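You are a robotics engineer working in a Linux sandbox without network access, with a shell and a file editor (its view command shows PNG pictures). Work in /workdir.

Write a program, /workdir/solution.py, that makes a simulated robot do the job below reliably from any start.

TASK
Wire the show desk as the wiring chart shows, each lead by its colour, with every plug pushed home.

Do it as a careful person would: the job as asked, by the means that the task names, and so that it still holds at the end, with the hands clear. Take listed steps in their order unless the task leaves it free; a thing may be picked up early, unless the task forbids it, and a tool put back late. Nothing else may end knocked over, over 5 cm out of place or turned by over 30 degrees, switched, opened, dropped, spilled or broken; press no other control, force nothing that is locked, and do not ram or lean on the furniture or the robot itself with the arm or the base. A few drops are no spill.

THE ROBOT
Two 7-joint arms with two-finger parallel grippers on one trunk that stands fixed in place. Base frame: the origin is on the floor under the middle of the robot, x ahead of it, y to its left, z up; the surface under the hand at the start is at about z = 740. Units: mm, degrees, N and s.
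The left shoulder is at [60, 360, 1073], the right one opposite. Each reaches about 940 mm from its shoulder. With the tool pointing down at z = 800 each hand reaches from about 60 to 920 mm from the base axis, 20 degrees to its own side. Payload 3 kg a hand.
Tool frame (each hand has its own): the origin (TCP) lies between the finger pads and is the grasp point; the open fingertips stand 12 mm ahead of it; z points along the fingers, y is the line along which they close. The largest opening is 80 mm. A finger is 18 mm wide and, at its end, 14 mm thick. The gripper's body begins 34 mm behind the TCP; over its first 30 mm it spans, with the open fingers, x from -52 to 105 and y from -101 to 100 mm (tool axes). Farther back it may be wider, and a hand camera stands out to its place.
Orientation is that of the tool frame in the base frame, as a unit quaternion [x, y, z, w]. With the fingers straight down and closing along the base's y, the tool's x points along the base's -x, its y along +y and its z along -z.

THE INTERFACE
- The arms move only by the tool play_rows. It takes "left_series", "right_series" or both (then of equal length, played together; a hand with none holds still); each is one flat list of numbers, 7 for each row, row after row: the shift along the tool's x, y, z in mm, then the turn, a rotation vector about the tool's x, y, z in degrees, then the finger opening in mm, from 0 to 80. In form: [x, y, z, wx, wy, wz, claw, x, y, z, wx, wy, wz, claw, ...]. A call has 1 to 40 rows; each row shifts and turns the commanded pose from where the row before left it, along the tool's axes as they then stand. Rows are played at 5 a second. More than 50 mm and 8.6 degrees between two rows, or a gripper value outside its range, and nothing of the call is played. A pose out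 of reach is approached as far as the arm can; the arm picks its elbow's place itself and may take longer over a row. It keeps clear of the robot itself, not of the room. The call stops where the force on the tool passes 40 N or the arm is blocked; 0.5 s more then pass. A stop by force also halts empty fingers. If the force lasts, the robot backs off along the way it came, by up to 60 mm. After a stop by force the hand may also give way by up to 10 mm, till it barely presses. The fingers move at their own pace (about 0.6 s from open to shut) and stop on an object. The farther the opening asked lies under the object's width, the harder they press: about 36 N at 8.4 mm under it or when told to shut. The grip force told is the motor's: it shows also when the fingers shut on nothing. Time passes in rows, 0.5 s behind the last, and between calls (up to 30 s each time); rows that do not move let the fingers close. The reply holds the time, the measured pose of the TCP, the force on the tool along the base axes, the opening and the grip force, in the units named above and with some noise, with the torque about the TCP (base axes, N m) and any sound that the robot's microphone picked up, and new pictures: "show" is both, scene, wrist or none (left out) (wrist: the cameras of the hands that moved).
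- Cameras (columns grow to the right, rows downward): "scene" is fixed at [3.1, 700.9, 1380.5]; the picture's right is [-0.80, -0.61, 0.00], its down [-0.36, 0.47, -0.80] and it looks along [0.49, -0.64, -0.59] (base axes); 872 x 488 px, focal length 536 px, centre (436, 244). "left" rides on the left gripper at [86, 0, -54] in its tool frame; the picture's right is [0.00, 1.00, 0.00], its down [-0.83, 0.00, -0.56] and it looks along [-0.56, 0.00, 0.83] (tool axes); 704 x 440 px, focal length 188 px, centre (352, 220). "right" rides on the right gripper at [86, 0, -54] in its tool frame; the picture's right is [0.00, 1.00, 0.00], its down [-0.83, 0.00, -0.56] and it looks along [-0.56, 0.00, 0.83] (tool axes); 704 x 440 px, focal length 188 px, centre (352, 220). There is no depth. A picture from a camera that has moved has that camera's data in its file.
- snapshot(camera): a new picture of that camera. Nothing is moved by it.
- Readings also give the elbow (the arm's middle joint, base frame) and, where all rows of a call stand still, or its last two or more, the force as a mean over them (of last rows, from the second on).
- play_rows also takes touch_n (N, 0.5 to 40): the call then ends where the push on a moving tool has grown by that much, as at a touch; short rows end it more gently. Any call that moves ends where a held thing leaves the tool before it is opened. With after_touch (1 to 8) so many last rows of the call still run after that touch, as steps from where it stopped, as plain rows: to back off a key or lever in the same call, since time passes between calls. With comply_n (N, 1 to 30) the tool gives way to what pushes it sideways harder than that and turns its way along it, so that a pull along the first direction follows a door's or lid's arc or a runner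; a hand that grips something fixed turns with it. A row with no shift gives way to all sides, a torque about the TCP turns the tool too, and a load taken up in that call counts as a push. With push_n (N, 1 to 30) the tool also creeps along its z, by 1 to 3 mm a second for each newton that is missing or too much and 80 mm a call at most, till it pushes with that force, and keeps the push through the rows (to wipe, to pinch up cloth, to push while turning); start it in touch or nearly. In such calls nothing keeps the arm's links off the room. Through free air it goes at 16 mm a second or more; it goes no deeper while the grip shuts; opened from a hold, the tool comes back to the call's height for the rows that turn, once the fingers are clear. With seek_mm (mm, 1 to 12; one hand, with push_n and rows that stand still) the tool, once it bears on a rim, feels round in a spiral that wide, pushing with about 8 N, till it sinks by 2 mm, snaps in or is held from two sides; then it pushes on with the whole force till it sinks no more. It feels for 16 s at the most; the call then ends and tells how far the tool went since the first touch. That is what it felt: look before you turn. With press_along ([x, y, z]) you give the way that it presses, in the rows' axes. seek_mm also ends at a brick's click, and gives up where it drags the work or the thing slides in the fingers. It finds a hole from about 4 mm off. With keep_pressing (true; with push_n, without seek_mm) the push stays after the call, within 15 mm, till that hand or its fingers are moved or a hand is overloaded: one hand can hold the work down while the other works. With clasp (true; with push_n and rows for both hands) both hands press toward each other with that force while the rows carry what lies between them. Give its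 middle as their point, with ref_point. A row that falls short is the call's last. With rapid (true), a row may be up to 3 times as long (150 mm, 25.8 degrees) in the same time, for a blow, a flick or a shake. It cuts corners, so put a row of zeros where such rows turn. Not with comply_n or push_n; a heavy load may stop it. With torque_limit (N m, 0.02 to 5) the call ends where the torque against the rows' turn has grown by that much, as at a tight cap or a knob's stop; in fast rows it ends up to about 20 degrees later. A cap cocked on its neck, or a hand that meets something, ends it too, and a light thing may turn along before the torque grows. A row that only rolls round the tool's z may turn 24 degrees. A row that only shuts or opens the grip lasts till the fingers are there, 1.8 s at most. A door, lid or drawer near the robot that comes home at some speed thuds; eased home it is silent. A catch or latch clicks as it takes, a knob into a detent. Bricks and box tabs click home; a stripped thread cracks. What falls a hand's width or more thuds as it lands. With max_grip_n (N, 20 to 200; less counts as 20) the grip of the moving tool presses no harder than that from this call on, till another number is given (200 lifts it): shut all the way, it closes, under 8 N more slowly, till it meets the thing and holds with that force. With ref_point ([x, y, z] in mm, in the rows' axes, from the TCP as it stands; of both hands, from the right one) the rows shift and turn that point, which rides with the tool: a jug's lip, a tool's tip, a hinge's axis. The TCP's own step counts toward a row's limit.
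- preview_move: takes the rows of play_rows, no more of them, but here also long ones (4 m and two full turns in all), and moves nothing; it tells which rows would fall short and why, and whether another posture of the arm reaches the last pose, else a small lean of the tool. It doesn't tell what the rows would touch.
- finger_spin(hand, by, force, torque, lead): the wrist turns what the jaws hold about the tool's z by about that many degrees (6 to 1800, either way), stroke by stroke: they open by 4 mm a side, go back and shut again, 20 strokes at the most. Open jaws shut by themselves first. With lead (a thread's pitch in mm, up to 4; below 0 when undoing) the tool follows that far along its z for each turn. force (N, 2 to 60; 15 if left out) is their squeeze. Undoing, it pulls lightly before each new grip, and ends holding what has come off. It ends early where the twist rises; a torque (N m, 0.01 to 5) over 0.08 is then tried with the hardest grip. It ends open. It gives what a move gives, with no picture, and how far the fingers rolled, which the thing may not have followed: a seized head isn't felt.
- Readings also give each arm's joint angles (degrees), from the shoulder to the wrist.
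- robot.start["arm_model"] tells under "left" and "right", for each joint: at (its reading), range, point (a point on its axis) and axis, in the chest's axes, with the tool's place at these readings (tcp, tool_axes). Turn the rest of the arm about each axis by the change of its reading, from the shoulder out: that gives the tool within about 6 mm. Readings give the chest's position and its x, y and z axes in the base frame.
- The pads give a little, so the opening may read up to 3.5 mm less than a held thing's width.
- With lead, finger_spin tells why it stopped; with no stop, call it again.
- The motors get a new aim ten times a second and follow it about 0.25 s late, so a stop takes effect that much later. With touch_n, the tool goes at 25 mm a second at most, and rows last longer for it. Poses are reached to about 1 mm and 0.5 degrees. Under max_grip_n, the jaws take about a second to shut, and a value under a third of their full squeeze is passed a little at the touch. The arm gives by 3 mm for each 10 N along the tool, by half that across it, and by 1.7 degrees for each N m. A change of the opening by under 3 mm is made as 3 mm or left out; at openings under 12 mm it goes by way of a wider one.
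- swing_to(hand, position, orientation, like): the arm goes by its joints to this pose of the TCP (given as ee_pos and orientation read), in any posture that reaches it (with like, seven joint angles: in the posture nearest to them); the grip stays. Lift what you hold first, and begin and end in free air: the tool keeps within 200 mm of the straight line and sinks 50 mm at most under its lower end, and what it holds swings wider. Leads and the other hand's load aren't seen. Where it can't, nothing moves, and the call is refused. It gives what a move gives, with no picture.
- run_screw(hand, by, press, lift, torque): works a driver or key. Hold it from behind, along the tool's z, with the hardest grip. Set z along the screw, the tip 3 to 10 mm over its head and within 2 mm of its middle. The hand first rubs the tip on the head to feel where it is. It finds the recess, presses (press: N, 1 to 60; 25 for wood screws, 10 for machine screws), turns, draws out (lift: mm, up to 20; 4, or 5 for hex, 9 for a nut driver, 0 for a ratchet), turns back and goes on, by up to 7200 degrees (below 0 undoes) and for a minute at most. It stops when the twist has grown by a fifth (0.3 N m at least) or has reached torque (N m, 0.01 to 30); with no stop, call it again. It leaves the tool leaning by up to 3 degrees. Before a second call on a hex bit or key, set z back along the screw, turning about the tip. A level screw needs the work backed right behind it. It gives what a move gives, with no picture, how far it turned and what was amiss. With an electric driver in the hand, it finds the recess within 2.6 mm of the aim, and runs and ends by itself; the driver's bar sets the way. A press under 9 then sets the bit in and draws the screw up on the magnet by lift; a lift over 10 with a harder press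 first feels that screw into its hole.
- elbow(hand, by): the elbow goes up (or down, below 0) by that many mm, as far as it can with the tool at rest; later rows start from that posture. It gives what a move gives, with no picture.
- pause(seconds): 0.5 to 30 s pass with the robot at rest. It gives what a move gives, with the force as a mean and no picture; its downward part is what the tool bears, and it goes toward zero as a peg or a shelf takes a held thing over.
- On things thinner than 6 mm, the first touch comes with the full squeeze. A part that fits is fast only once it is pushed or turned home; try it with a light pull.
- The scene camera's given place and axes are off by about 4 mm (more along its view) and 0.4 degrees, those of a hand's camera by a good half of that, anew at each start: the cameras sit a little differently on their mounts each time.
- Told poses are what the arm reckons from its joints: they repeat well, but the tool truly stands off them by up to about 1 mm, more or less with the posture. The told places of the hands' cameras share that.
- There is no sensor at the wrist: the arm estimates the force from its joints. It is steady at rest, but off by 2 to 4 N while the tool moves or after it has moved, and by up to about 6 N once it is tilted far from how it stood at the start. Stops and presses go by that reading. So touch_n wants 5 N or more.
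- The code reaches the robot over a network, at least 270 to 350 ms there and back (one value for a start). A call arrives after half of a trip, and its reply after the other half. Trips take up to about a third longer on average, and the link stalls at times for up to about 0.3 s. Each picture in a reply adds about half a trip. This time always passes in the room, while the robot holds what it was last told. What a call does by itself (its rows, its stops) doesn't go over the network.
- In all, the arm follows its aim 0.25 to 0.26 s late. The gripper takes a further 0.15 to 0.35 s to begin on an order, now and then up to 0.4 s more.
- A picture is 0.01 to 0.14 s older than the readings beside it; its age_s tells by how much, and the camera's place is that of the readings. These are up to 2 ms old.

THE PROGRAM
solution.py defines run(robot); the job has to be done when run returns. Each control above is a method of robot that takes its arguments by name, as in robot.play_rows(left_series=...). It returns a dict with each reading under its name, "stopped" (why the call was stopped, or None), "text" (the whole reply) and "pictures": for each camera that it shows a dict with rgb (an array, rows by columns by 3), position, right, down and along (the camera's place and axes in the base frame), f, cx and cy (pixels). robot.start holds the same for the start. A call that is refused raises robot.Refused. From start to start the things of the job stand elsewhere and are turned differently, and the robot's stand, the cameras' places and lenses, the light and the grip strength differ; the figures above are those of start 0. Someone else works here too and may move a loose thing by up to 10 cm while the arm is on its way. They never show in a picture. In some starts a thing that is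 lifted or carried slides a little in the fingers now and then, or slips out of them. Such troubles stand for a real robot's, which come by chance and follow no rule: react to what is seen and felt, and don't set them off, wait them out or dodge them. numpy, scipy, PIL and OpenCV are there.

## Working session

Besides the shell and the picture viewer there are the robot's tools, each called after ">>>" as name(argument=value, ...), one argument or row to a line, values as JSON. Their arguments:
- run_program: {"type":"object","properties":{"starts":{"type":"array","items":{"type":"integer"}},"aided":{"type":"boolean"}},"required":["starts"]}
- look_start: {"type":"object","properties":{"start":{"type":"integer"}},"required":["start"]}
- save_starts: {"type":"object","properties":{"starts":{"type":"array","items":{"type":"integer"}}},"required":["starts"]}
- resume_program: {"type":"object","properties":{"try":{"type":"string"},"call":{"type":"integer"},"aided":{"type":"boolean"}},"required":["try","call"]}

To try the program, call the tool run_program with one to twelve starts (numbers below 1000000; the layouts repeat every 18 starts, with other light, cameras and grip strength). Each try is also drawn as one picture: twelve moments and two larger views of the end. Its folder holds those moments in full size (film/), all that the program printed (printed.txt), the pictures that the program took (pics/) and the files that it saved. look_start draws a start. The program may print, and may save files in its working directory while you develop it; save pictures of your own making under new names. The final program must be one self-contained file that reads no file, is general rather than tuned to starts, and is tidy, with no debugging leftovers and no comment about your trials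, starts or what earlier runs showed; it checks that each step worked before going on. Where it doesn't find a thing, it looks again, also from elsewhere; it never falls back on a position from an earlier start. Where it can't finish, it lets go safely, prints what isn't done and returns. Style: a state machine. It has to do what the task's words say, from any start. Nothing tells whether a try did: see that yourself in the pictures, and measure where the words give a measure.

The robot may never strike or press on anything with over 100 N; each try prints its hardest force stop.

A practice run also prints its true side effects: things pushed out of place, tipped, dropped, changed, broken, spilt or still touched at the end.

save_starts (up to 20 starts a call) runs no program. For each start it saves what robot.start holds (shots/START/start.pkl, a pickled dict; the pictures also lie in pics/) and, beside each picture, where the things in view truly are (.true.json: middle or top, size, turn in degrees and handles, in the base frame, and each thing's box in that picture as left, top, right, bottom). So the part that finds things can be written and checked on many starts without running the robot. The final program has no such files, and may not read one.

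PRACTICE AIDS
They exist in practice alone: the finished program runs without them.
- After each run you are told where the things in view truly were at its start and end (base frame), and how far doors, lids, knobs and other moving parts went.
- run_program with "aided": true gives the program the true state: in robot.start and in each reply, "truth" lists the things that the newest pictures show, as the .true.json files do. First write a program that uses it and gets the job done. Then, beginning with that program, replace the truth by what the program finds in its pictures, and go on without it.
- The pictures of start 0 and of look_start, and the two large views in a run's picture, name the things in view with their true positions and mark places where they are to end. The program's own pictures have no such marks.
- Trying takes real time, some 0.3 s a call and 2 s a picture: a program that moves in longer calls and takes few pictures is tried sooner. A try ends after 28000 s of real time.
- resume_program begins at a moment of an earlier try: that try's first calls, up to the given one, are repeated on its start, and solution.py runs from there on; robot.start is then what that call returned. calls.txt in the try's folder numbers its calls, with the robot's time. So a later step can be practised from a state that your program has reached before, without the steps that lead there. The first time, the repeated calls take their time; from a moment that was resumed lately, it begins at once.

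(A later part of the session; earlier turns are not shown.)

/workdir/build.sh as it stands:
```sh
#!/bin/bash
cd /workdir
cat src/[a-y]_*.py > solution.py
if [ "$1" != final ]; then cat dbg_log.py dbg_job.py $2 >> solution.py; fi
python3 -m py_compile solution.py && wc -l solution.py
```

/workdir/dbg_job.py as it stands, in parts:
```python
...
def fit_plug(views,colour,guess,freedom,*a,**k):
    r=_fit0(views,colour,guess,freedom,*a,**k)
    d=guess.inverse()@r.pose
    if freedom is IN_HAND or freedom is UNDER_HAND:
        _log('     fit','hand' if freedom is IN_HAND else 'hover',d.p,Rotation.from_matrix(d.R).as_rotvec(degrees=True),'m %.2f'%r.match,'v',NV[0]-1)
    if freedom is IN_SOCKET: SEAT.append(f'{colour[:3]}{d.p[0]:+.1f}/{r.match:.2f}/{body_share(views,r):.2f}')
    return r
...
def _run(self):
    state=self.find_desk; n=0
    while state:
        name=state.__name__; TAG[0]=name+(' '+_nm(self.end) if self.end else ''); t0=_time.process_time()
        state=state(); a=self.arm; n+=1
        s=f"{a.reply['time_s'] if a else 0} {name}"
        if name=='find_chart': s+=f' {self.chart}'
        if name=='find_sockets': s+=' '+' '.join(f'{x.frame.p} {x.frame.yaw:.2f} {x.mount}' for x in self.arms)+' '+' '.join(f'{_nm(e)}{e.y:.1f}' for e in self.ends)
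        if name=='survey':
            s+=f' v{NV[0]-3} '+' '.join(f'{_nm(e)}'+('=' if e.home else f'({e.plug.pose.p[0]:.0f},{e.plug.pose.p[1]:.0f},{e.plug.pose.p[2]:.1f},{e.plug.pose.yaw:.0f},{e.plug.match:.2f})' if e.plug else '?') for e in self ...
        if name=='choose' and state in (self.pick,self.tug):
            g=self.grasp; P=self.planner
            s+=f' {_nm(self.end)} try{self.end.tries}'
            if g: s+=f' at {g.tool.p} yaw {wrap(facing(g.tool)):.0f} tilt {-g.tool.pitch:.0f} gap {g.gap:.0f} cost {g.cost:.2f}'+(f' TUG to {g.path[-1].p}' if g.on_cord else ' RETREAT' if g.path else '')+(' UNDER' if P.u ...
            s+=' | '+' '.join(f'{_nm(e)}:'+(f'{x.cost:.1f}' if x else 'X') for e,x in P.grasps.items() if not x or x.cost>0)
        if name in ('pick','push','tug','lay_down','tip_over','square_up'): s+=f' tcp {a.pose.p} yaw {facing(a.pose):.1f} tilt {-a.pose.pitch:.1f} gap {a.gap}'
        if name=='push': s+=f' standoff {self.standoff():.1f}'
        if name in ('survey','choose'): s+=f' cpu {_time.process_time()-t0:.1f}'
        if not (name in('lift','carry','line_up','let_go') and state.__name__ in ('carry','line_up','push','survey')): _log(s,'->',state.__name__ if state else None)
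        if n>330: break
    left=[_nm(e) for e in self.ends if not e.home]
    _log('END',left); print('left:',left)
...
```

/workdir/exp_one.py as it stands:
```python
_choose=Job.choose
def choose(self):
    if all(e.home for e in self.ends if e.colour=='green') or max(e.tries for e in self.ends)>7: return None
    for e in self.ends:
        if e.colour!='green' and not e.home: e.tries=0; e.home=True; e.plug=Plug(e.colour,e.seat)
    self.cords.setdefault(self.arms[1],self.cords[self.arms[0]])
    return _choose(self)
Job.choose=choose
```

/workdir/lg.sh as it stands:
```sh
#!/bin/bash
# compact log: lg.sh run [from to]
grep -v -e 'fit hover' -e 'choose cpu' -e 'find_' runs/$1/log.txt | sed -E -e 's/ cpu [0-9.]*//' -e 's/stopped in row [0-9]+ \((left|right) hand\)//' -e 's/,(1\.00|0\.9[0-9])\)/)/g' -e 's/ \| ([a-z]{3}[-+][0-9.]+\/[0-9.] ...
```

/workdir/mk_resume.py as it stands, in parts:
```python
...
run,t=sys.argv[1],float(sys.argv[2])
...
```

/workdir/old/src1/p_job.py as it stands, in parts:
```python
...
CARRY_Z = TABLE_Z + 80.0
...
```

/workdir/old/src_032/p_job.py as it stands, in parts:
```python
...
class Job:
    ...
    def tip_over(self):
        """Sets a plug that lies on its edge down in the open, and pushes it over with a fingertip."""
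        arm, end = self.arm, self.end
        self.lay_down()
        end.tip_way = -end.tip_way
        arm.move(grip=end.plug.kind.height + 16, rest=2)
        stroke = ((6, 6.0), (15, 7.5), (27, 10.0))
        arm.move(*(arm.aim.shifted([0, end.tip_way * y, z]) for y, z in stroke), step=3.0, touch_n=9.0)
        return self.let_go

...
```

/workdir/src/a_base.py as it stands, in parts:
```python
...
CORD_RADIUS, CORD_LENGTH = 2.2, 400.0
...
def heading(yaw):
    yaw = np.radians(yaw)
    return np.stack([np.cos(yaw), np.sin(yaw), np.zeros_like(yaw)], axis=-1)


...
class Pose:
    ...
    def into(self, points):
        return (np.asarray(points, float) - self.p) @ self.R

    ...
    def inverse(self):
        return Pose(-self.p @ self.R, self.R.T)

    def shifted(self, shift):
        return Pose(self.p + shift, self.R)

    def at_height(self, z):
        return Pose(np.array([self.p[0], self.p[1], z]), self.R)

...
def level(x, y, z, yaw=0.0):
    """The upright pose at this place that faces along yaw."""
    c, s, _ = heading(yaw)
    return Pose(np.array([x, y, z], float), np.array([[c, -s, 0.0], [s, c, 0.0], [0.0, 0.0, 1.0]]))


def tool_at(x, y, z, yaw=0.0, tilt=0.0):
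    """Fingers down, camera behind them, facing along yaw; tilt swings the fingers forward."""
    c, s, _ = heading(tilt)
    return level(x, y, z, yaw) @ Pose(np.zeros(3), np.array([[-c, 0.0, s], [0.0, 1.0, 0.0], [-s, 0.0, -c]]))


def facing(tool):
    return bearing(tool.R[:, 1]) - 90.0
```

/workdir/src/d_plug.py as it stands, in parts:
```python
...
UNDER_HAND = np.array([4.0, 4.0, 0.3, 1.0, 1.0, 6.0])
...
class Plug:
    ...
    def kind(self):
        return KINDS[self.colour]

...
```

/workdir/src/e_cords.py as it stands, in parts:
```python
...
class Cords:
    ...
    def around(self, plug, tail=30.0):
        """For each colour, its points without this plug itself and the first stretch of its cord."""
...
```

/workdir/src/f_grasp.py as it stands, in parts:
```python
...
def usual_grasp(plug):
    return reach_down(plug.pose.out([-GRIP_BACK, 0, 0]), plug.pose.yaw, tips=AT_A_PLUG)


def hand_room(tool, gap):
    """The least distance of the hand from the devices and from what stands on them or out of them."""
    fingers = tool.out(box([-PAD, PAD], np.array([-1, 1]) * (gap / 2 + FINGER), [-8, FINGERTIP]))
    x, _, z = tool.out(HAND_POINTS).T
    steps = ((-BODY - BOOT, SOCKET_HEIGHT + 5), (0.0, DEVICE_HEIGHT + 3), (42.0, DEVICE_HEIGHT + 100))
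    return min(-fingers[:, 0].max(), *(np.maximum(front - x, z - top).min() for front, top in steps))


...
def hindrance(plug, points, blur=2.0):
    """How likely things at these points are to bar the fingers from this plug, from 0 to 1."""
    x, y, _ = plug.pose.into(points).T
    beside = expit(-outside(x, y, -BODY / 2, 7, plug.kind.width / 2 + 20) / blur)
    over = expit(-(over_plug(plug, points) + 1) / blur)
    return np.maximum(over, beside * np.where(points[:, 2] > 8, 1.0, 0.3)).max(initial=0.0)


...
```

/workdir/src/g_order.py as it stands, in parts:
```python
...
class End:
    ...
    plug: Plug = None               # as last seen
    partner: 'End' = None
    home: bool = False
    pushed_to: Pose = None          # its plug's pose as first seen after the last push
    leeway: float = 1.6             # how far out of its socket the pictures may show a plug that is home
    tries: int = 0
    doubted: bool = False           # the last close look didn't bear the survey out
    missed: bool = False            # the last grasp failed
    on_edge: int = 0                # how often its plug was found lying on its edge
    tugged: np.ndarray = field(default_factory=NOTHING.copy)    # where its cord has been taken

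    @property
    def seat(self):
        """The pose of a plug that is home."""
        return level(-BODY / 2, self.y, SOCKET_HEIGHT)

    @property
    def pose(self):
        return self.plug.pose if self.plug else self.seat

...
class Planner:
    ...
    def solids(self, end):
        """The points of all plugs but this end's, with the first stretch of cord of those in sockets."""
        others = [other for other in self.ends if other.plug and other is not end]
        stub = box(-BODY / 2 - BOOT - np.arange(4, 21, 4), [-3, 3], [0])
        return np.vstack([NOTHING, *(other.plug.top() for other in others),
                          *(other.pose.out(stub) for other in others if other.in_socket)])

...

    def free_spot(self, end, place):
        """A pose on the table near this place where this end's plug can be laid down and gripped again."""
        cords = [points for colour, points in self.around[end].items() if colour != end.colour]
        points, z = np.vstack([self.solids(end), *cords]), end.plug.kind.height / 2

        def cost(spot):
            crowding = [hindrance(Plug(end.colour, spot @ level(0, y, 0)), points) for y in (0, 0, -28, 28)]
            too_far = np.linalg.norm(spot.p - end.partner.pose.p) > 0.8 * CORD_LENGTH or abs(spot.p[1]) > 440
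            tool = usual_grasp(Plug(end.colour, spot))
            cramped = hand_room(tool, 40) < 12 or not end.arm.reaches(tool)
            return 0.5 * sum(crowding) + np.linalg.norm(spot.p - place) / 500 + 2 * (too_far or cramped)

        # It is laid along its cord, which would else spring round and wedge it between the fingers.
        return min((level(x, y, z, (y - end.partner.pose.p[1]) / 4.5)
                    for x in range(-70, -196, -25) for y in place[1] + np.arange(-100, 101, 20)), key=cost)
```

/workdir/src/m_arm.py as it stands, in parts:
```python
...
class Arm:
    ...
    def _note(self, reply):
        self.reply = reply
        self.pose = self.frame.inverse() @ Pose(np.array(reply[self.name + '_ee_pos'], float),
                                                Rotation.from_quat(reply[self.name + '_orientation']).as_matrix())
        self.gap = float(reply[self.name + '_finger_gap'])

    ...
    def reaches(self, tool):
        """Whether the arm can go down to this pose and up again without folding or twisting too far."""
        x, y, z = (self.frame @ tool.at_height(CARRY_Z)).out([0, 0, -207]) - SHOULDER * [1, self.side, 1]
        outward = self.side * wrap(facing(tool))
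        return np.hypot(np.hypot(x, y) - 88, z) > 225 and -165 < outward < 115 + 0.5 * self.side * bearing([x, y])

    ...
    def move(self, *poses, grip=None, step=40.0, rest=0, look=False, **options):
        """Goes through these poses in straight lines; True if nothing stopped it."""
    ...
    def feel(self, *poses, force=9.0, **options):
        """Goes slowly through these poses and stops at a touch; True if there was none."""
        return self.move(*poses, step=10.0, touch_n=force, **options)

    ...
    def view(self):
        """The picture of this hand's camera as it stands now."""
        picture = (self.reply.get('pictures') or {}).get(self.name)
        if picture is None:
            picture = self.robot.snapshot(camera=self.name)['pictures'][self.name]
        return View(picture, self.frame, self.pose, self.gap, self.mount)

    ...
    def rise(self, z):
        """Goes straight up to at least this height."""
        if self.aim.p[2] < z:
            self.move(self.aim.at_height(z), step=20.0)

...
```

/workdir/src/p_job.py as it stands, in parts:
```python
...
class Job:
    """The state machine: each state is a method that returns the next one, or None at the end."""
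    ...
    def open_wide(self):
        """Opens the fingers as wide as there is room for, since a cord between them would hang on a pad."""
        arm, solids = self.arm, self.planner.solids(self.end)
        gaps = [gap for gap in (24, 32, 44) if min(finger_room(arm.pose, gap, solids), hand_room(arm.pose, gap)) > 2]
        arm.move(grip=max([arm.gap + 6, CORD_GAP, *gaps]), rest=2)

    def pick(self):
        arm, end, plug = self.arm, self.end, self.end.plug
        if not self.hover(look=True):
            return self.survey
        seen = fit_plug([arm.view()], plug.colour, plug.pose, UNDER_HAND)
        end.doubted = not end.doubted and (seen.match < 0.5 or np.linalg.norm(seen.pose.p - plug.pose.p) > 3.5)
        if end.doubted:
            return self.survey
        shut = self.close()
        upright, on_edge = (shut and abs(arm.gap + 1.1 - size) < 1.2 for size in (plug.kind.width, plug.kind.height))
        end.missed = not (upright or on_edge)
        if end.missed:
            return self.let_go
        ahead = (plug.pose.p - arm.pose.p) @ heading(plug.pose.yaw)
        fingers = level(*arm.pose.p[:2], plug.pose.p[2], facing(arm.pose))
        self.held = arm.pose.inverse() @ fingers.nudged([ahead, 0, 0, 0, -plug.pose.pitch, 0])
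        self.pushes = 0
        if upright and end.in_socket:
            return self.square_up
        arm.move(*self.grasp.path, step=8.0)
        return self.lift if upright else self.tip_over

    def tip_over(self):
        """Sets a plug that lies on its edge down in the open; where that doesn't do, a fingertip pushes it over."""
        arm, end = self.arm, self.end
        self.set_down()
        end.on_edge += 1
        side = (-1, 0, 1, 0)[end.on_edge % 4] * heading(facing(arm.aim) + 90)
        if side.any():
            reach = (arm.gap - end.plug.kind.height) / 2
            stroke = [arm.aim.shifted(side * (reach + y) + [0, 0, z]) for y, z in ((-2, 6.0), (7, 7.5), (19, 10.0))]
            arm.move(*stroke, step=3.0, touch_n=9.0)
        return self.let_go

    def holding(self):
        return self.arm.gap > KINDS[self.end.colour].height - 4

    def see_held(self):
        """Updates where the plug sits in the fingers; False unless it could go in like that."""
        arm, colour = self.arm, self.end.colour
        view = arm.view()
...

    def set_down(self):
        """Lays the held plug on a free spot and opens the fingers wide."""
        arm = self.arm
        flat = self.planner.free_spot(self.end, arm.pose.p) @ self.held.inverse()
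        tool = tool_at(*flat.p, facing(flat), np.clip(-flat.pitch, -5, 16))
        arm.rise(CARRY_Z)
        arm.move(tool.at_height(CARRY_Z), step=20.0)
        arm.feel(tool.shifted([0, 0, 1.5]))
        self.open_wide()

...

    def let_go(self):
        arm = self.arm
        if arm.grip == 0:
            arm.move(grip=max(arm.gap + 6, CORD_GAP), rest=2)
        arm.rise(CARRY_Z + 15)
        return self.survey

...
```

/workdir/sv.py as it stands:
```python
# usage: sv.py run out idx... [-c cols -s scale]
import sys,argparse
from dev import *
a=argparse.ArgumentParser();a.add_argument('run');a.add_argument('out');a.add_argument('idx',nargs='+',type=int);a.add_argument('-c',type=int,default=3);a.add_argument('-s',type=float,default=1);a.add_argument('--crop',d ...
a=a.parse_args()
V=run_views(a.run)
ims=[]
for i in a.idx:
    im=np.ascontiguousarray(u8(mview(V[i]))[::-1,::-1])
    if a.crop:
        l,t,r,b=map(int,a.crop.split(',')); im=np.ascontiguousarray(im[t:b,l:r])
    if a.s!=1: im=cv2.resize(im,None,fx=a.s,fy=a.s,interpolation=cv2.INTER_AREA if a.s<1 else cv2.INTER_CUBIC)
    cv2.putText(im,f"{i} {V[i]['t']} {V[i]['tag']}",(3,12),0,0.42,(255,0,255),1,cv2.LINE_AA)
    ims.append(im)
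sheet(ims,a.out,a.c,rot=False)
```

View /workdir/v/a.png

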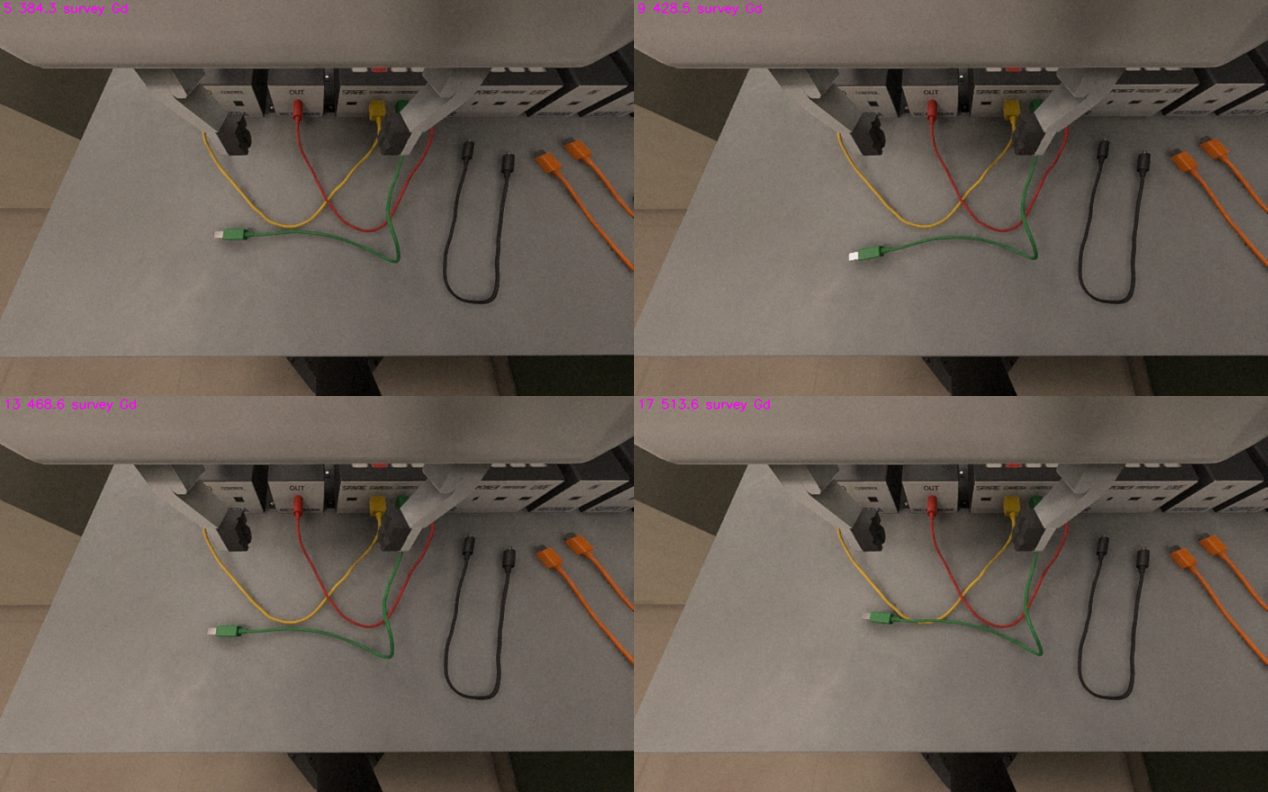

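```bash
cd /workdir && cat > exp_tip3.py <<'E'
def _tip(self):
    arm,end=self.arm,self.end
    def show(tag):
        r=self.robot.play_rows(left_series=[0,0,0,0,0,0,arm.grip],show="wrist"); arm._note(r); v=arm.view()
        T=[t for t in r.get('truth',[]) if 'green plug' in t['name']]
        T=max(T,key=lambda t:t['centre'][1]); c=arm.frame.into(T['centre'])
        print(tag,c.round(),T['yaw'],T['foot_top_z'],arm.gap)
        return v,c
    P=end.partner.seat.p
    for d,yaw in SPOTS:
        y=P[1]+np.sqrt(d*d-181**2)
        arm.rise(60); arm.move(tool_at(-195,y,60,yaw,8),step=20); arm.feel(tool_at(-195,y,16.5,yaw,8))
        arm.move(grip=50,rest=3); arm.rise(63); v,c=show(f'd{d} yaw{yaw}')
        pl=max((fit_plug([v],'green',level(*c-1.5*heading(a),a),UNDER_HAND) for a in range(yaw-20,yaw+41,15)),key=lambda p:p.match)
        g=usual_grasp(Plug('green',level(*pl.pose.p,pl.pose.yaw))); arm.move(g.at_height(50),grip=30); arm.feel(g); arm.move(grip=0,rest=2); print('   yaw %.0f gap'%pl.pose.yaw,arm.gap)
    return None
SPOTS=[(335,65),(355,70),(375,70),(395,70),(355,70),(315,60)]
Job.tip_over=_tip; Job.tip_over.__name__='tip_over'
E
cat exp_one.py >> exp_tip3.py; python3 mk_resume.py 021_start55 927.4 exp_tip3.py
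```

```text
1682 solution.py
['386 927.4 s play_rows\n'] ['Bd', 'Bm', 'Gm', 'Kd', 'Km', 'Od', 'Om', 'Rd', 'Rm', 'Yd', 'Ym'] l
```

>>> resume_program(
  try="021_start55",
  call=386,
  aided=true,
)

```text
start 55: the program ran to its end; ended at 1059 s after 66 calls; force stops 0; side effects: sd green lead b is still touched; picture: runs/035_start55/film.png
truly, at the start (base frame, mm): yellow lead middle [386.0, 191.0, 744.0]; yellow plug middle [508.0, 209.0, 746.0], turned -97.0 degrees; yellow plug middle [513.0, 150.0, 746.0], turned -93.0 degrees; green lead middle [363.0, 262.0, 744.0]; green plug middle [490.0, 310.0, 747.0], turned -79.0 degrees; green plug middle [485.0, 253.0, 747.0], turned -82.0 degrees; red lead middle [398.0, -25.0, 743.0]; red plug middle [502.0, 56.0, 747.0], turned -65.0 degrees; red plug middle [527.0, 2.0, 747.0], turned -65.0 degrees; orange lead middle [313.0, -148.0, 744.0]; orange plug middle [447.0, -145.0, 746.0], turned -102.0 degrees; orange plug middle [421.0, -202.0, 747.0], turned -99.0 degrees; black lead middle [408.0, -154.0, 744.0]; black plug middle [507.0, -70.0, 746.0], turned -62.0 degrees; black plug middle [532.0, -125.0, 746.0], turned -64.0 degrees; blue lead middle [425.0, -259.0, 743.0]
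truly, at the end (base frame, mm): yellow lead middle [475.0, 214.0, 754.0]; yellow plug middle [580.0, 347.0, 772.0], turned -89.0 degrees; yellow plug middle [580.0, 90.0, 772.0], turned -91.0 degrees; green lead middle [435.0, 143.0, 763.0]; green plug middle [582.0, 52.0, 772.0], turned -90.0 degrees; green plug middle [407.0, 322.0, 747.0], turned -177.0 degrees; red lead middle [473.0, 112.0, 757.0]; red plug middle [591.0, 210.0, 772.0], turned -90.0 degrees; red plug middle [591.0, 14.0, 772.0], turned -90.0 degrees; orange lead middle [465.0, -123.0, 755.0]; orange plug middle [580.0, -24.0, 773.0], turned -90.0 degrees; orange plug middle [580.0, -215.0, 772.0], turned -90.0 degrees; black lead middle [472.0, -186.0, 754.0]; black plug middle [581.0, -62.0, 772.0], turned -90.0 degrees; black plug middle [581.0, -305.0, 772.0], turned -90.0 degrees; blue lead middle [474.0, -270.0, 754.0]
d335 yaw65 [-192.  390.    8.] -175.0 [740.0, 756.0] 50.2
   yaw 101 gap 13.2
d355 yaw70 [-193.  411.    9.] -165.0 [740.0, 758.0] 50.2
   yaw 104 gap 13.2
d375 yaw70 [-181.  434.    7.] -168.0 [740.0, 754.0] 50.2
   yaw 101 gap 14.9
d395 yaw70 [-192.  457.    7.] -168.0 [740.0, 754.0] 50.2
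   yaw 102 gap 14.9
d355 yaw70 [-192.  418.    7.] -169.0 [740.0, 754.0] 50.2
   yaw 101 gap 14.9
d315 yaw60 [-187.  374.    9.] -177.0 [740.0, 757.0] 50.2
   yaw 92 gap 14.9
left: ['Gd']
```

>>> resume_program(
  try="032_start121",
  call=146,
  aided=true,
)

```text
start 121: the program ran to its end; ended at 561 s after 104 calls; force stops 1, the hardest at 44 N; side effects: sd green lead a is still touched; picture: runs/036_start121/film.png
truly, at the start (base frame, mm): yellow lead middle [374.0, 105.0, 744.0]; yellow plug middle [503.0, 101.0, 746.0], turned -109.0 degrees; yellow plug middle [485.0, 42.0, 746.0], turned -103.0 degrees; green lead middle [356.0, 136.0, 745.0]; green plug middle [441.0, 230.0, 747.0], turned -57.0 degrees; green plug middle [479.0, 185.0, 747.0], turned -56.0 degrees; red lead middle [383.0, -40.0, 743.0]; red plug middle [513.0, -29.0, 747.0], turned -98.0 degrees; red plug middle [505.0, -88.0, 747.0], turned -98.0 degrees; orange lead middle [401.0, -348.0, 744.0]; orange plug middle [506.0, -276.0, 745.0], turned -68.0 degrees; orange plug middle [529.0, -331.0, 745.0], turned -68.0 degrees; black lead middle [400.0, -138.0, 743.0]; black plug middle [527.0, -156.0, 746.0], turned -112.0 degrees; black plug middle [505.0, -212.0, 746.0], turned -112.0 degrees; blue lead middle [313.0, -361.0, 743.0]
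truly, at the end (base frame, mm): yellow lead middle [475.0, 119.0, 754.0]; yellow plug middle [580.0, 246.0, 772.0], turned -89.0 degrees; yellow plug middle [580.0, -10.0, 772.0], turned -90.0 degrees; green lead middle [464.0, 125.0, 761.0]; green plug middle [400.0, 318.0, 748.0], turned -132.0 degrees; green plug middle [582.0, -47.0, 772.0], turned 88.0 degrees; red lead middle [474.0, 14.0, 755.0]; red plug middle [591.0, 110.0, 772.0], turned -90.0 degrees; red plug middle [591.0, -86.0, 772.0], turned -90.0 degrees; orange lead middle [401.0, -348.0, 744.0]; orange plug middle [506.0, -276.0, 745.0], turned -68.0 degrees; orange plug middle [529.0, -331.0, 745.0], turned -68.0 degrees; black lead middle [400.0, -138.0, 743.0]; black plug middle [527.0, -156.0, 746.0], turned -112.0 degrees; black plug middle [505.0, -212.0, 746.0], turned -112.0 degrees; blue lead middle [313.0, -361.0, 743.0]
d335 yaw65 [-189.  363.    7.] 8.0 [740.0, 754.0] 50.1
   yaw 98 gap 15.1
d355 yaw70 [-193.  395.    8.] -153.0 [740.0, 756.0] 50.1
   yaw 95 gap 13.4
d375 yaw70 [-188.  407.    8.] -86.0 [740.0, 756.0] 50.4
   yaw 93 gap 13.4
d395 yaw70 [-201.  389.    8.] -83.0 [740.0, 757.0] 50.4
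   yaw 97 gap 13.4
d355 yaw70 [-193.  406.    8.] -91.0 [740.0, 757.0] 50.4
   yaw 88 gap 13.4
d315 yaw60 [-192.  368.    8.] -119.0 [740.0, 757.0] 50.4
   yaw 61 gap 13.4
left: ['Gm', 'Gd']
```

```bash
cd /workdir && for r in runs/0[012]*_* runs/03[12]_*; do n=$(grep -c 'tip_over tcp' $r/log.txt 2>/dev/null); if [ "${n:-0}" -gt 0 ]; then echo "$r $n $(grep -B9 'tip_over tcp' $r/log.txt | grep 'choose' | awk '{printf "%s ", $3}' | cut -c1-30) $(tail -1 $r/log.txt | cut -c1-50)"; fi; done; ./lg.sh 036_start121 | grep '!' | cut -c1-170
```

```text
runs/014_start13 2 cpu v3 Gm v6 Gm v44 Bm v47 cpu END []
runs/021_start55 10 v101 Gd v104 Gd v108 Gd v112 G END ['Gd']
runs/022_start55 1 v0 cpu v3 Gd  END ['Gd']
runs/023_start55 3 v0 cpu v3 Gd v17 Gd v31 Gd  END ['Gd']
runs/024_start55 1 v3 Gd  END ['Gd']
runs/025_start55 2 v0 cpu v3 Gd v12 Gd  END ['Gd']
runs/026_start55 3 v0 cpu v3 Gd v10 Gd v18 Gd  END ['Gd']
runs/027_start55 1 v0 cpu v3 Gd  1011.6 pick tcp [-60.3 199.7  15.5] yaw -2.6 tilt 
runs/032_start113 1 v85 Ym v89 Ym  END []
runs/032_start121 8 v43 Gd v47 Gd cpu v93 Gd v96 G END ['Gd']
 ! 463.1 [-194.9 385.2 19.5] F [-0.5, 1.2, 1.9] gap 13.2 [": TOUCH
 ! short 494.2 [-191.4 425.6 62.3] [7.5 1. ]
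 ! short 500.4 [-187.4 421. 20.1] [11.1 0.9]
 ! short 501.9 [-198.4 437.3 57.4] [20.4 2.1]
 ! 513.8 [-182.7 429.5 63.7] F [7.7, -17.9, 0.5] gap 13.4 [': the force on the tool passed its limit at 44 N (the readings are from after the stop); ']
 ! 515.7 [-181.1 427.2 52.9] F [6.1, -16.0, 2.7] gap 13.4 [": TOUCH
 ! short 519.4 [-183.6 431.9 61.9] [5.4 0.3]
```

```bash
cd /workdir && ./lg.sh 032_start113 715 830 | grep -v short | cut -c1-150; grep -B4 -A3 'tip_over tcp' runs/014_start13/log.txt | sed -E 's/ cpu.*//' | cut -c1-140;  python3 sv.py 032_start113 v/a.png 86 88 90 92 -c 2 -s 0.9; python3 sv.py 036_start121 v/b.png 4 5 6 7 -c 2 -s 0.9
```

```text
723.8 survey v82 Om= Od= Km= Kd= Bm= Bd=
737.1 survey v85 Ym(-176,484,13.3,95,0.67) Yd= Gm= Gd= Rm(-181,149,8.2,-62) Rd(-138,206,8.2,-64)
737.1 choose Ym try3 at [-175.6 481.1 21.3] yaw 95 tilt 16 gap 30 cost 0.00 | Rd:X
746.7 pick tcp [-175.5 481.2 63.1] yaw -264.6 tilt 15.8 gap 30.0 -> survey
761.5 survey v89 Ym(-176,484,13.7,96,0.67) Yd= Gm= Gd= Rm(-181,149,8.2,-62) Rd(-138,206,8.3,-64)
761.5 choose Ym try4 at [-175.5 481. 21.7] yaw 96 tilt 16 gap 30 cost 0.00 | Rd:X
775.0 pick tcp [-176.3 480.8 21.2] yaw -264.3 tilt 16.0 gap 11.3 -> tip_over
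 ! 783.5 [-171.7 420.7 23.8] F [-0.2, 1.1, 0.6] gap 11.1 [": TOUCH
788.5 tip_over tcp [-171.6 393.5 33.7] yaw -0.2 tilt 1.9 gap 28.1
800.2 survey v93 Ym(-135,469,7.7,64) Yd= Gm= Gd= Rm(-181,149,8.2,-62) Rd(-138,206,8.3,-65)
800.2 choose Ym try5 at [-136.8 465.9 15.8] yaw 64 tilt 13 gap 30 cost 0.00 | Rd:X
812.8 pick tcp [-137. 465.8 16.2] yaw 64.6 tilt 13.5 gap 20.0
 fit hand [-0. 0.2 0.3] [-1.9 1.2 0.8] m 0.94 v 97
 ! 828.6 [-16. 136.3 41.8] F [-4.7, 1.0, 0.5] gap 20.0 ['the left : [8.9, 1.3, 1.1]', 'heard: snap', ': sank; ']
336.1 choose Gm try2 at [-163.3  338.3   15.6] yaw 4 tilt 8 gap 20 cost 0.25 | Gm:0.2 Gd:0.1 Bm:0.4
     fit hover [ 0.1 -0.5  0. ] [ 0.2 -3.8 -1.1] m 0.92 v 9
347.7 pick tcp [-164.2  339.1   15.7] yaw 4.6 tilt 7.9 gap 13.2 -> tip_over
     ! 355.2 [-99.1 439.5  15.3] F [-1.4, -0.4, 0.7] gap 13.2 ["stopped in row 7 (left hand): the force on the tool changed by as much as wa
360.3 tip_over tcp [-98.8 412.4  25.2] yaw 0.1 tilt 11.1 gap 30.2 -> let_go
375.8 survey v10 Ym= Yd= Gm(-141,370,8.4,-27,0.93) Gd(-106,421,7.8,-10,0.99) Rm= Rd= | yel+0.4/1.00/1.00 yel+0.5/1.00/1.00 gre-2.1/0.03/0.00
310.4 choose
392.0 survey v13 Om(-88,-137,6.1,22,0.98) Od(-65,-193,6.0,22,0.99) Km(-68,-19,6.5,-29,0.67) Kd(-90,-73,6.4,-21,1.00) Bm(-157,-253,6.6,-24,0.
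--
727.9 survey v50 Ym= Yd= Gm(-141,370,8.7,-28,0.92) Gd(-106,421,8.3,-9,0.99) Rm= Rd= | yel+0.6/0.99/1.00 yel+0.4/1.00/1.00 gre-3.8/0.04/0.00 
727.9 choose Gm try3 at [-143.5  371.5   14.9] yaw -28 tilt 8 gap 25 cost 0.00 | Bm:X
     fit hover [ 0.5 -0.4  0. ] [-0.  -5.   0.9] m 0.93 v 53
739.5 pick tcp [-143.6  371.2   15.2] yaw -27.8 tilt 7.9 gap 13.2 -> tip_over
751.2 tip_over tcp [-172.3  397.8   25.6] yaw 0.1 tilt 8.0 gap 30.2 -> let_go
766.1 survey v54 Ym= Yd= Gm(-149,384,7.6,-24,0.88) Gd(-114,427,7.5,-25,0.94) Rm= Rd= | yel+0.3/0.99/1.00 yel+0.3/1.00/1.00 gre-0.5/0.02/0.00
766.1 choose Gm try4 at [-151.9  385.6   14.3] yaw -24 tilt 8 gap 25 cost 0.00 | Bm:X
     fit hover [ 0.1 -0.6 -0.1] [-0.6  2.3  1.8] m 1.00 v 57
```

View /workdir/v/a.png

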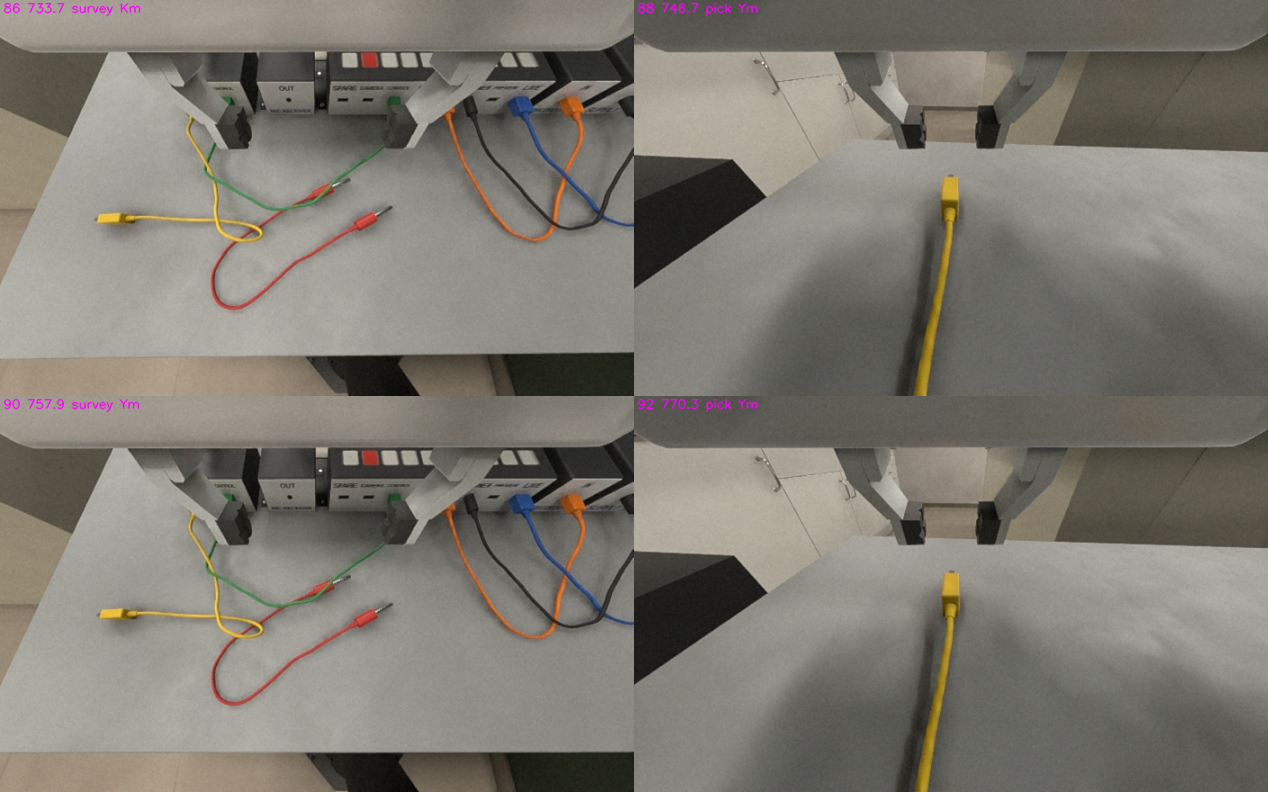

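```bash
cd /workdir && python3 - <<'E'
def sub(f,a,b):
    s=open(f).read(); assert s.count(a)==1,(f,a,s.count(a)); open(f,'w').write(s.replace(a,b))
f='src/g_order.py'
s=open(f).read(); i=s.index('    def free_spot')
open(f,'w').write(s[:i]+'''    def free_spot(self, end, place, span=None):
        """A pose on the table near this place where this end's plug can be laid down and gripped again.

        span, if given, is how far from its partner it is to lie.
        """
        cords = [points for colour, points in self.around[end].items() if colour != end.colour]
        points, z = np.vstack([self.solids(end), *cords]), end.plug.kind.height / 2

        def cost(spot):
            crowding = [hindrance(Plug(end.colour, spot @ level(0, y, 0)), points) for y in (0, 0, -28, 28)]
            apart, tool = np.linalg.norm(spot.p - end.partner.pose.p), usual_grasp(Plug(end.colour, spot))
            unfit = abs(spot.p[1]) > 450 or hand_room(tool, 44) < 12 or not end.arm.reaches(tool)
            misfit = abs(apart - span) / 15 if span else 2.0 * (apart > 0.8 * CORD_LENGTH)
            return 0.5 * sum(crowding) + np.linalg.norm(spot.p - place) / 500 + misfit + 10 * unfit

        # It is laid along its cord, which would else spring round and wedge it between the fingers.
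        return min((level(x, y, z, np.clip((y - end.partner.pose.p[1]) / 4.5, -70, 70))
                    for x in range(-70, -196, -25) for y in place[1] + np.arange(-120, 121, 15)), key=cost)
''')
f='src/p_job.py'
s=open(f).read(); i=s.index('    def tip_over'); j=s.index('    def holding')
open(f,'w').write(s[:i]+'''    def tip_over(self):
        """Sets a plug that lies on its edge down in the open, and pushes it over with a fingertip."""
        arm, end = self.arm, self.end
        self.set_down(self.planner.free_spot(end, arm.pose.p))
        end.tip_way = -end.tip_way
        side, reach = end.tip_way * heading(facing(arm.aim) + 90), (arm.gap - end.plug.kind.height) / 2
        stroke = ((-2, 6.0), (7, 7.5), (19, 10.0))
        arm.move(*(arm.aim.shifted(side * (reach + y) + [0, 0, z]) for y, z in stroke), step=3.0, touch_n=9.0)
        return self.let_go

    def stretch(self):
        """Lays a plug that its twisted cord holds on its edge far from its partner: drawn out, the cord turns it."""
        end = self.end
        span = next(end.spans)
        self.set_down(self.planner.free_spot(end, [-195, end.y, 0], span), touch_n=9.0)
        return self.let_go

'''+s[j:])
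sub(f,'''        return self.lift if upright else self.tip_over
''','''        if upright:
            return self.lift
        end.on_edge += 1
        return self.stretch if end.partner.home and end.on_edge % 3 != 1 else self.tip_over
''')
s=open(f).read(); i=s.index('    def set_down'); j=s.index('    def let_go')
open(f,'w').write(s[:i]+'''    def set_down(self, spot, **options):
        """Lays the held plug on this spot, or as near as it gets, and opens the fingers wide."""
        arm, flat = self.arm, spot @ self.held.inverse()
        arm.rise(CARRY_Z)
        arm.move(tool_at(*flat.p[:2], CARRY_Z, facing(flat), np.clip(-flat.pitch, -5, 16)), step=20.0, **options)
        arm.feel(arm.aim.at_height(flat.p[2] + 1.5))
        self.open_wide()

    def lay_down(self):
        if self.holding():
            self.set_down(self.planner.free_spot(self.end, self.arm.pose.p))
        return self.let_go

'''+s[j:])
sub(f,'''        end = self.end
        span = next(end.spans)
''','''        end = self.end
        span = CORD_LENGTH - (65, 45, 25, 35)[end.stretches % 4]
        end.stretches += 1
''')
sub(f,'''        end.on_edge += 1
        return self.stretch if end.partner.home and end.on_edge % 3 != 1 else self.tip_over
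''','''        return self.stretch if end.partner.home and end.stretches < 2 * end.tippings else self.tip_over
''')
sub(f,'''        end.tip_way = -end.tip_way
        side, reach = end.tip_way * heading''','''        end.tippings += 1
        side, reach = (-1) ** end.tippings * heading''')
sub('src/g_order.py','''    on_edge: int = 0                # how often its plug was found lying on its edge
''','''    tippings: int = 0               # how often its plug, lying on its edge, has been pushed over
    stretches: int = 0              # and how often its cord has been drawn out to turn it
''')
E
sed -i "s/'lay_down','tip_over','square_up')/'lay_down','tip_over','square_up','stretch')/" dbg_job.py; sed -i 's/e.tries for e in self.ends)>7/e.tries for e in self.ends)>10/' exp_one.py
python3 mk_resume.py 032_start121 341.0 exp_one.py
```

```text
1673 solution.py
['146 341.0 s play_rows\n'] ['Gm', 'Rd', 'Rm', 'Yd', 'Ym'] l
```

>>> resume_program(
  try="032_start121",
  call=146,
  aided=true,
)

```text
start 121: the program ran to its end; ended at 495 s after 68 calls; force stops 0; side effects: none; picture: runs/037_start121/film.png
truly, at the start (base frame, mm): yellow lead middle [374.0, 105.0, 744.0]; yellow plug middle [503.0, 101.0, 746.0], turned -109.0 degrees; yellow plug middle [485.0, 42.0, 746.0], turned -103.0 degrees; green lead middle [356.0, 136.0, 745.0]; green plug middle [441.0, 230.0, 747.0], turned -57.0 degrees; green plug middle [479.0, 185.0, 747.0], turned -56.0 degrees; red lead middle [383.0, -40.0, 743.0]; red plug middle [513.0, -29.0, 747.0], turned -98.0 degrees; red plug middle [505.0, -88.0, 747.0], turned -98.0 degrees; orange lead middle [401.0, -348.0, 744.0]; orange plug middle [506.0, -276.0, 745.0], turned -68.0 degrees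; orange plug middle [529.0, -331.0, 745.0], turned -68.0 degrees; black lead middle [400.0, -138.0, 743.0]; black plug middle [527.0, -156.0, 746.0], turned -112.0 degrees; black plug middle [505.0, -212.0, 746.0], turned -112.0 degrees; blue lead middle [313.0, -361.0, 743.0]
truly, at the end (base frame, mm): yellow lead middle [475.0, 120.0, 754.0]; yellow plug middle [580.0, 246.0, 772.0], turned -89.0 degrees; yellow plug middle [580.0, -10.0, 772.0], turned -90.0 degrees; green lead middle [476.0, 81.0, 760.0]; green plug middle [582.0, 201.0, 772.0], turned -90.0 degrees; green plug middle [582.0, -48.0, 772.0], turned 89.0 degrees; red lead middle [474.0, 14.0, 755.0]; red plug middle [591.0, 110.0, 772.0], turned -90.0 degrees; red plug middle [591.0, -86.0, 772.0], turned -90.0 degrees; orange lead middle [401.0, -348.0, 744.0]; orange plug middle [506.0, -276.0, 745.0], turned -68.0 degrees; orange plug middle [529.0, -331.0, 745.0], turned -68.0 degrees; black lead middle [400.0, -138.0, 743.0]; black plug middle [527.0, -156.0, 746.0], turned -112.0 degrees; black plug middle [505.0, -212.0, 746.0], turned -112.0 degrees; blue lead middle [313.0, -361.0, 743.0]
left: []
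```

```bash
cd /workdir && ./lg.sh 037_start121 | grep -v -e short -e choose | sed -e 's/Ym= Yd= //' -e 's/ Rm= Rd=//' | cut -c1-130; python3 mk_resume.py 021_start55 927.4 exp_one.py
```

```text
341.0 _restore -> survey
350.2 survey v0 Gm= Gd(-161,328,8.8,73)
366.5 pick tcp [-162.6 325.1 18.4] yaw 72.8 tilt 10.2 gap 13.2 -> tip_over
 ! 373.1 [-195.7 338.4 19. ] F [0.1, 1.2, 2.4] gap 13.2 [": TOUCH
378.5 tip_over tcp [-167.9 319.8 29.4] yaw 56.9 tilt 8.1 gap 44.2
391.8 survey v4 Gm= Gd(-180,324,8.7,86)
407.5 pick tcp [-180.7 320.6 15.2] yaw 86.1 tilt 8.7 gap 13.4 -> stretch
416.8 stretch tcp [-197.1 360.3 15.3] yaw 62.2 tilt 8.3 gap 44.2
437.5 survey v8 Gm= Gd(-184,359,7.6,89)
452.7 pick tcp [-184. 356.2 14.7] yaw 89.1 tilt 5.1 gap 15.1
 fit hand [ 0.6 0.3 -0.7] [-0.7 -1.2 0.6] m 1.00 v 12
 ! 473.6 [-16.8 332.5 39.7] F [-2.2, -1.3, 3.9] gap 15.1 ['the left : [9.3, -0.1, 0.3]', 'heard: snap', ': sank; ']
476.0 push tcp [-16.7 332.5 39.7] yaw -0.8 tilt 5.0 gap 15.1 standoff -0.8
494.8 survey v13 Gm= Gd=
END []
1673 solution.py
['386 927.4 s play_rows\n'] ['Bd', 'Bm', 'Gm', 'Kd', 'Km', 'Od', 'Om', 'Rd', 'Rm', 'Yd', 'Ym'] l
```

>>> resume_program(
  try="021_start55",
  call=386,
  aided=true,
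)

```text
start 55: the program ran to its end; ended at 1226 s after 130 calls; force stops 1, the hardest at 40 N; side effects: none; picture: runs/038_start55/film.png
truly, at the start (base frame, mm): yellow lead middle [386.0, 191.0, 744.0]; yellow plug middle [508.0, 209.0, 746.0], turned -97.0 degrees; yellow plug middle [513.0, 150.0, 746.0], turned -93.0 degrees; green lead middle [363.0, 262.0, 744.0]; green plug middle [490.0, 310.0, 747.0], turned -79.0 degrees; green plug middle [485.0, 253.0, 747.0], turned -82.0 degrees; red lead middle [398.0, -25.0, 743.0]; red plug middle [502.0, 56.0, 747.0], turned -65.0 degrees; red plug middle [527.0, 2.0, 747.0], turned -65.0 degrees; orange lead middle [313.0, -148.0, 744.0]; orange plug middle [447.0, -145.0, 746.0], turned -102.0 degrees; orange plug middle [421.0, -202.0, 747.0], turned -99.0 degrees; black lead middle [408.0, -154.0, 744.0]; black plug middle [507.0, -70.0, 746.0], turned -62.0 degrees; black plug middle [532.0, -125.0, 746.0], turned -64.0 degrees; blue lead middle [425.0, -259.0, 743.0]
truly, at the end (base frame, mm): yellow lead middle [476.0, 219.0, 754.0]; yellow plug middle [580.0, 347.0, 772.0], turned -89.0 degrees; yellow plug middle [580.0, 90.0, 772.0], turned -91.0 degrees; green lead middle [478.0, 180.0, 762.0]; green plug middle [582.0, 52.0, 772.0], turned -90.0 degrees; green plug middle [582.0, 301.0, 772.0], turned 90.0 degrees; red lead middle [473.0, 112.0, 757.0]; red plug middle [591.0, 210.0, 772.0], turned -90.0 degrees; red plug middle [591.0, 14.0, 772.0], turned -90.0 degrees; orange lead middle [465.0, -123.0, 755.0]; orange plug middle [580.0, -24.0, 773.0], turned -90.0 degrees; orange plug middle [580.0, -215.0, 772.0], turned -90.0 degrees; black lead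 middle [472.0, -186.0, 754.0]; black plug middle [581.0, -62.0, 772.0], turned -90.0 degrees; black plug middle [581.0, -305.0, 772.0], turned -90.0 degrees; blue lead middle [474.0, -270.0, 754.0]
left: []
```

```bash
cd /workdir && ./lg.sh 038_start55 | grep -v -e short -e choose | sed -e 's/Ym= Yd= //' -e 's/ Rm= Rd=//' | cut -c1-130
```

```text
927.4 _restore -> survey
938.5 survey v0 Gm= Gd(-194,279,9.6,119)
953.3 pick tcp [-193. 276.6 18.3] yaw -258.7 tilt 8.9 gap 12.9 -> tip_over
966.0 tip_over tcp [-140.6 362.6 27.8] yaw 61.9 tilt 8.5 gap 43.9
985.4 survey v4 Gm= Gd(-151,372,8.6,86)
1001.7 pick tcp [-150.5 369. 14.9] yaw 86.2 tilt 10.3 gap 13.2 -> stretch
 ! 1004.4 [-151.8 370. 75. ] F [-0.4, 0.6, 0.1] gap 0.0 [': the held thing left the tool; ']
 ! 1007.4 [-152.2 370.1 29.6] F [-1.1, 0.4, -1.1] gap 0.0 [': the force on the tool passed its limit at 40 N (the readings are fro
1009.1 stretch tcp [-152. 370.1 29.7] yaw 85.4 tilt 10.3 gap 43.9
1029.0 survey v8 Gm= Gd(-163,370,9.2,96)
1044.4 pick tcp [-162. 367.3 15.7] yaw -264.4 tilt 6.2 gap 13.2 -> stretch
 ! 1053.0 [-196.5 409. 15.9] F [-0.8, -0.1, 0.1] gap 13.2 [": TOUCH
1054.7 stretch tcp [-196.4 409. 15.9] yaw 68.9 tilt 7.6 gap 44.2
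1075.3 survey v12 Gm= Gd(-193,408,10.0,105)
1091.2 pick tcp [-191.5 405.4 16. ] yaw -255.5 tilt 8.0 gap 13.2 -> tip_over
 ! 1099.1 [-196.6 357.3 15.8] F [-0.2, 1.5, -0.7] gap 13.2 [": TOUCH
1104.5 tip_over tcp [-224.9 376.1 26. ] yaw 57.3 tilt 8.1 gap 44.2
1119.8 survey v16 Gm= Gd(-220,369,9.5,114)
1135.8 pick tcp [-219.1 365.5 14.4] yaw -251.8 tilt 5.1 gap 13.2 -> stretch
 ! 1145.8 [-172.1 438.5 14.4] F [-1.0, -1.2, 1.0] gap 13.2 [": TOUCH
1147.2 stretch tcp [-172. 438.5 14.4] yaw 70.2 tilt 7.6 gap 44.2
1166.2 survey v20 Gm= Gd(-160,437,7.3,94)
1183.6 pick tcp [-159.8 433.4 14.9] yaw -265.4 tilt 4.4 gap 14.9
 fit hand [ 0.7 -0.7 0.2] [ 0.7 -6.7 0.4] m 1.00 v 24
 ! 1206.7 [-17.4 353.2 40.6] F [-4.9, -0.1, 2.6] gap 14.9 ['the left : [6.8, -0.3, 1.0]', 'heard: snap', ': sank; ']
1209.3 push tcp [-17.2 353.2 40.5] yaw -0.1 tilt -1.1 gap 14.9 standoff -0.2
1225.5 survey v25 Gm= Gd=
END []
```

```bash
cd /workdir && python3 - <<'E'
def sub(f,a,b):
    s=open(f).read(); assert s.count(a)==1,(f,a,s.count(a)); open(f,'w').write(s.replace(a,b))
f='src/p_job.py'
sub(f,'''        arm.feel(arm.aim.at_height(flat.p[2] + 1.5))
        self.open_wide()
''','''        if self.holding():
            arm.feel(arm.aim.at_height(flat.p[2] + 1.5))
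        self.open_wide()
''')
E
./build.sh; awk 'length>120{print FILENAME": "FNR}' src/*.py; diff -r old/src_032 src | grep -c '^[<>]'; sed -n '/def pick/,/def holding/p' src/p_job.py
```

```text
1653 solution.py
110
    def pick(self):
        arm, end, plug = self.arm, self.end, self.end.plug
        if not self.hover(look=True):
            return self.survey
        seen = fit_plug([arm.view()], plug.colour, plug.pose, UNDER_HAND)
        end.doubted = not end.doubted and (seen.match < 0.5 or np.linalg.norm(seen.pose.p - plug.pose.p) > 3.5)
        if end.doubted:
            return self.survey
        shut = self.close()
        upright, on_edge = (shut and abs(arm.gap + 1.1 - size) < 1.2 for size in (plug.kind.width, plug.kind.height))
        end.missed = not (upright or on_edge)
        if end.missed:
            return self.let_go
        ahead = (plug.pose.p - arm.pose.p) @ heading(plug.pose.yaw)
        fingers = level(*arm.pose.p[:2], plug.pose.p[2], facing(arm.pose))
        self.held = arm.pose.inverse() @ fingers.nudged([ahead, 0, 0, 0, -plug.pose.pitch, 0])
        self.pushes = 0
        if upright and end.in_socket:
            return self.square_up
        arm.move(*self.grasp.path, step=8.0)
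        if upright:
            return self.lift
        return self.stretch if end.partner.home and end.stretches < 2 * end.tippings else self.tip_over

    def tip_over(self):
        """Sets a plug that lies on its edge down in the open, and pushes it over with a fingertip."""
        arm, end = self.arm, self.end
        self.set_down(self.planner.free_spot(end, arm.pose.p))
        end.tippings += 1
        side, reach = (-1) ** end.tippings * heading(facing(arm.aim) + 90), (arm.gap - end.plug.kind.height) / 2
        stroke = ((-2, 6.0), (7, 7.5), (19, 10.0))
        arm.move(*(arm.aim.shifted(side * (reach + y) + [0, 0, z]) for y, z in stroke), step=3.0, touch_n=9.0)
        return self.let_go

    def stretch(self):
        """Lays a plug that its twisted cord holds on its edge far from its partner: drawn out, the cord turns it."""
        end = self.end
        span = CORD_LENGTH - (65, 45, 25, 35)[end.stretches % 4]
        end.stretches += 1
        self.set_down(self.planner.free_spot(end, [-195, end.y, 0], span), touch_n=9.0)
        return self.let_go

    def holding(self):
```

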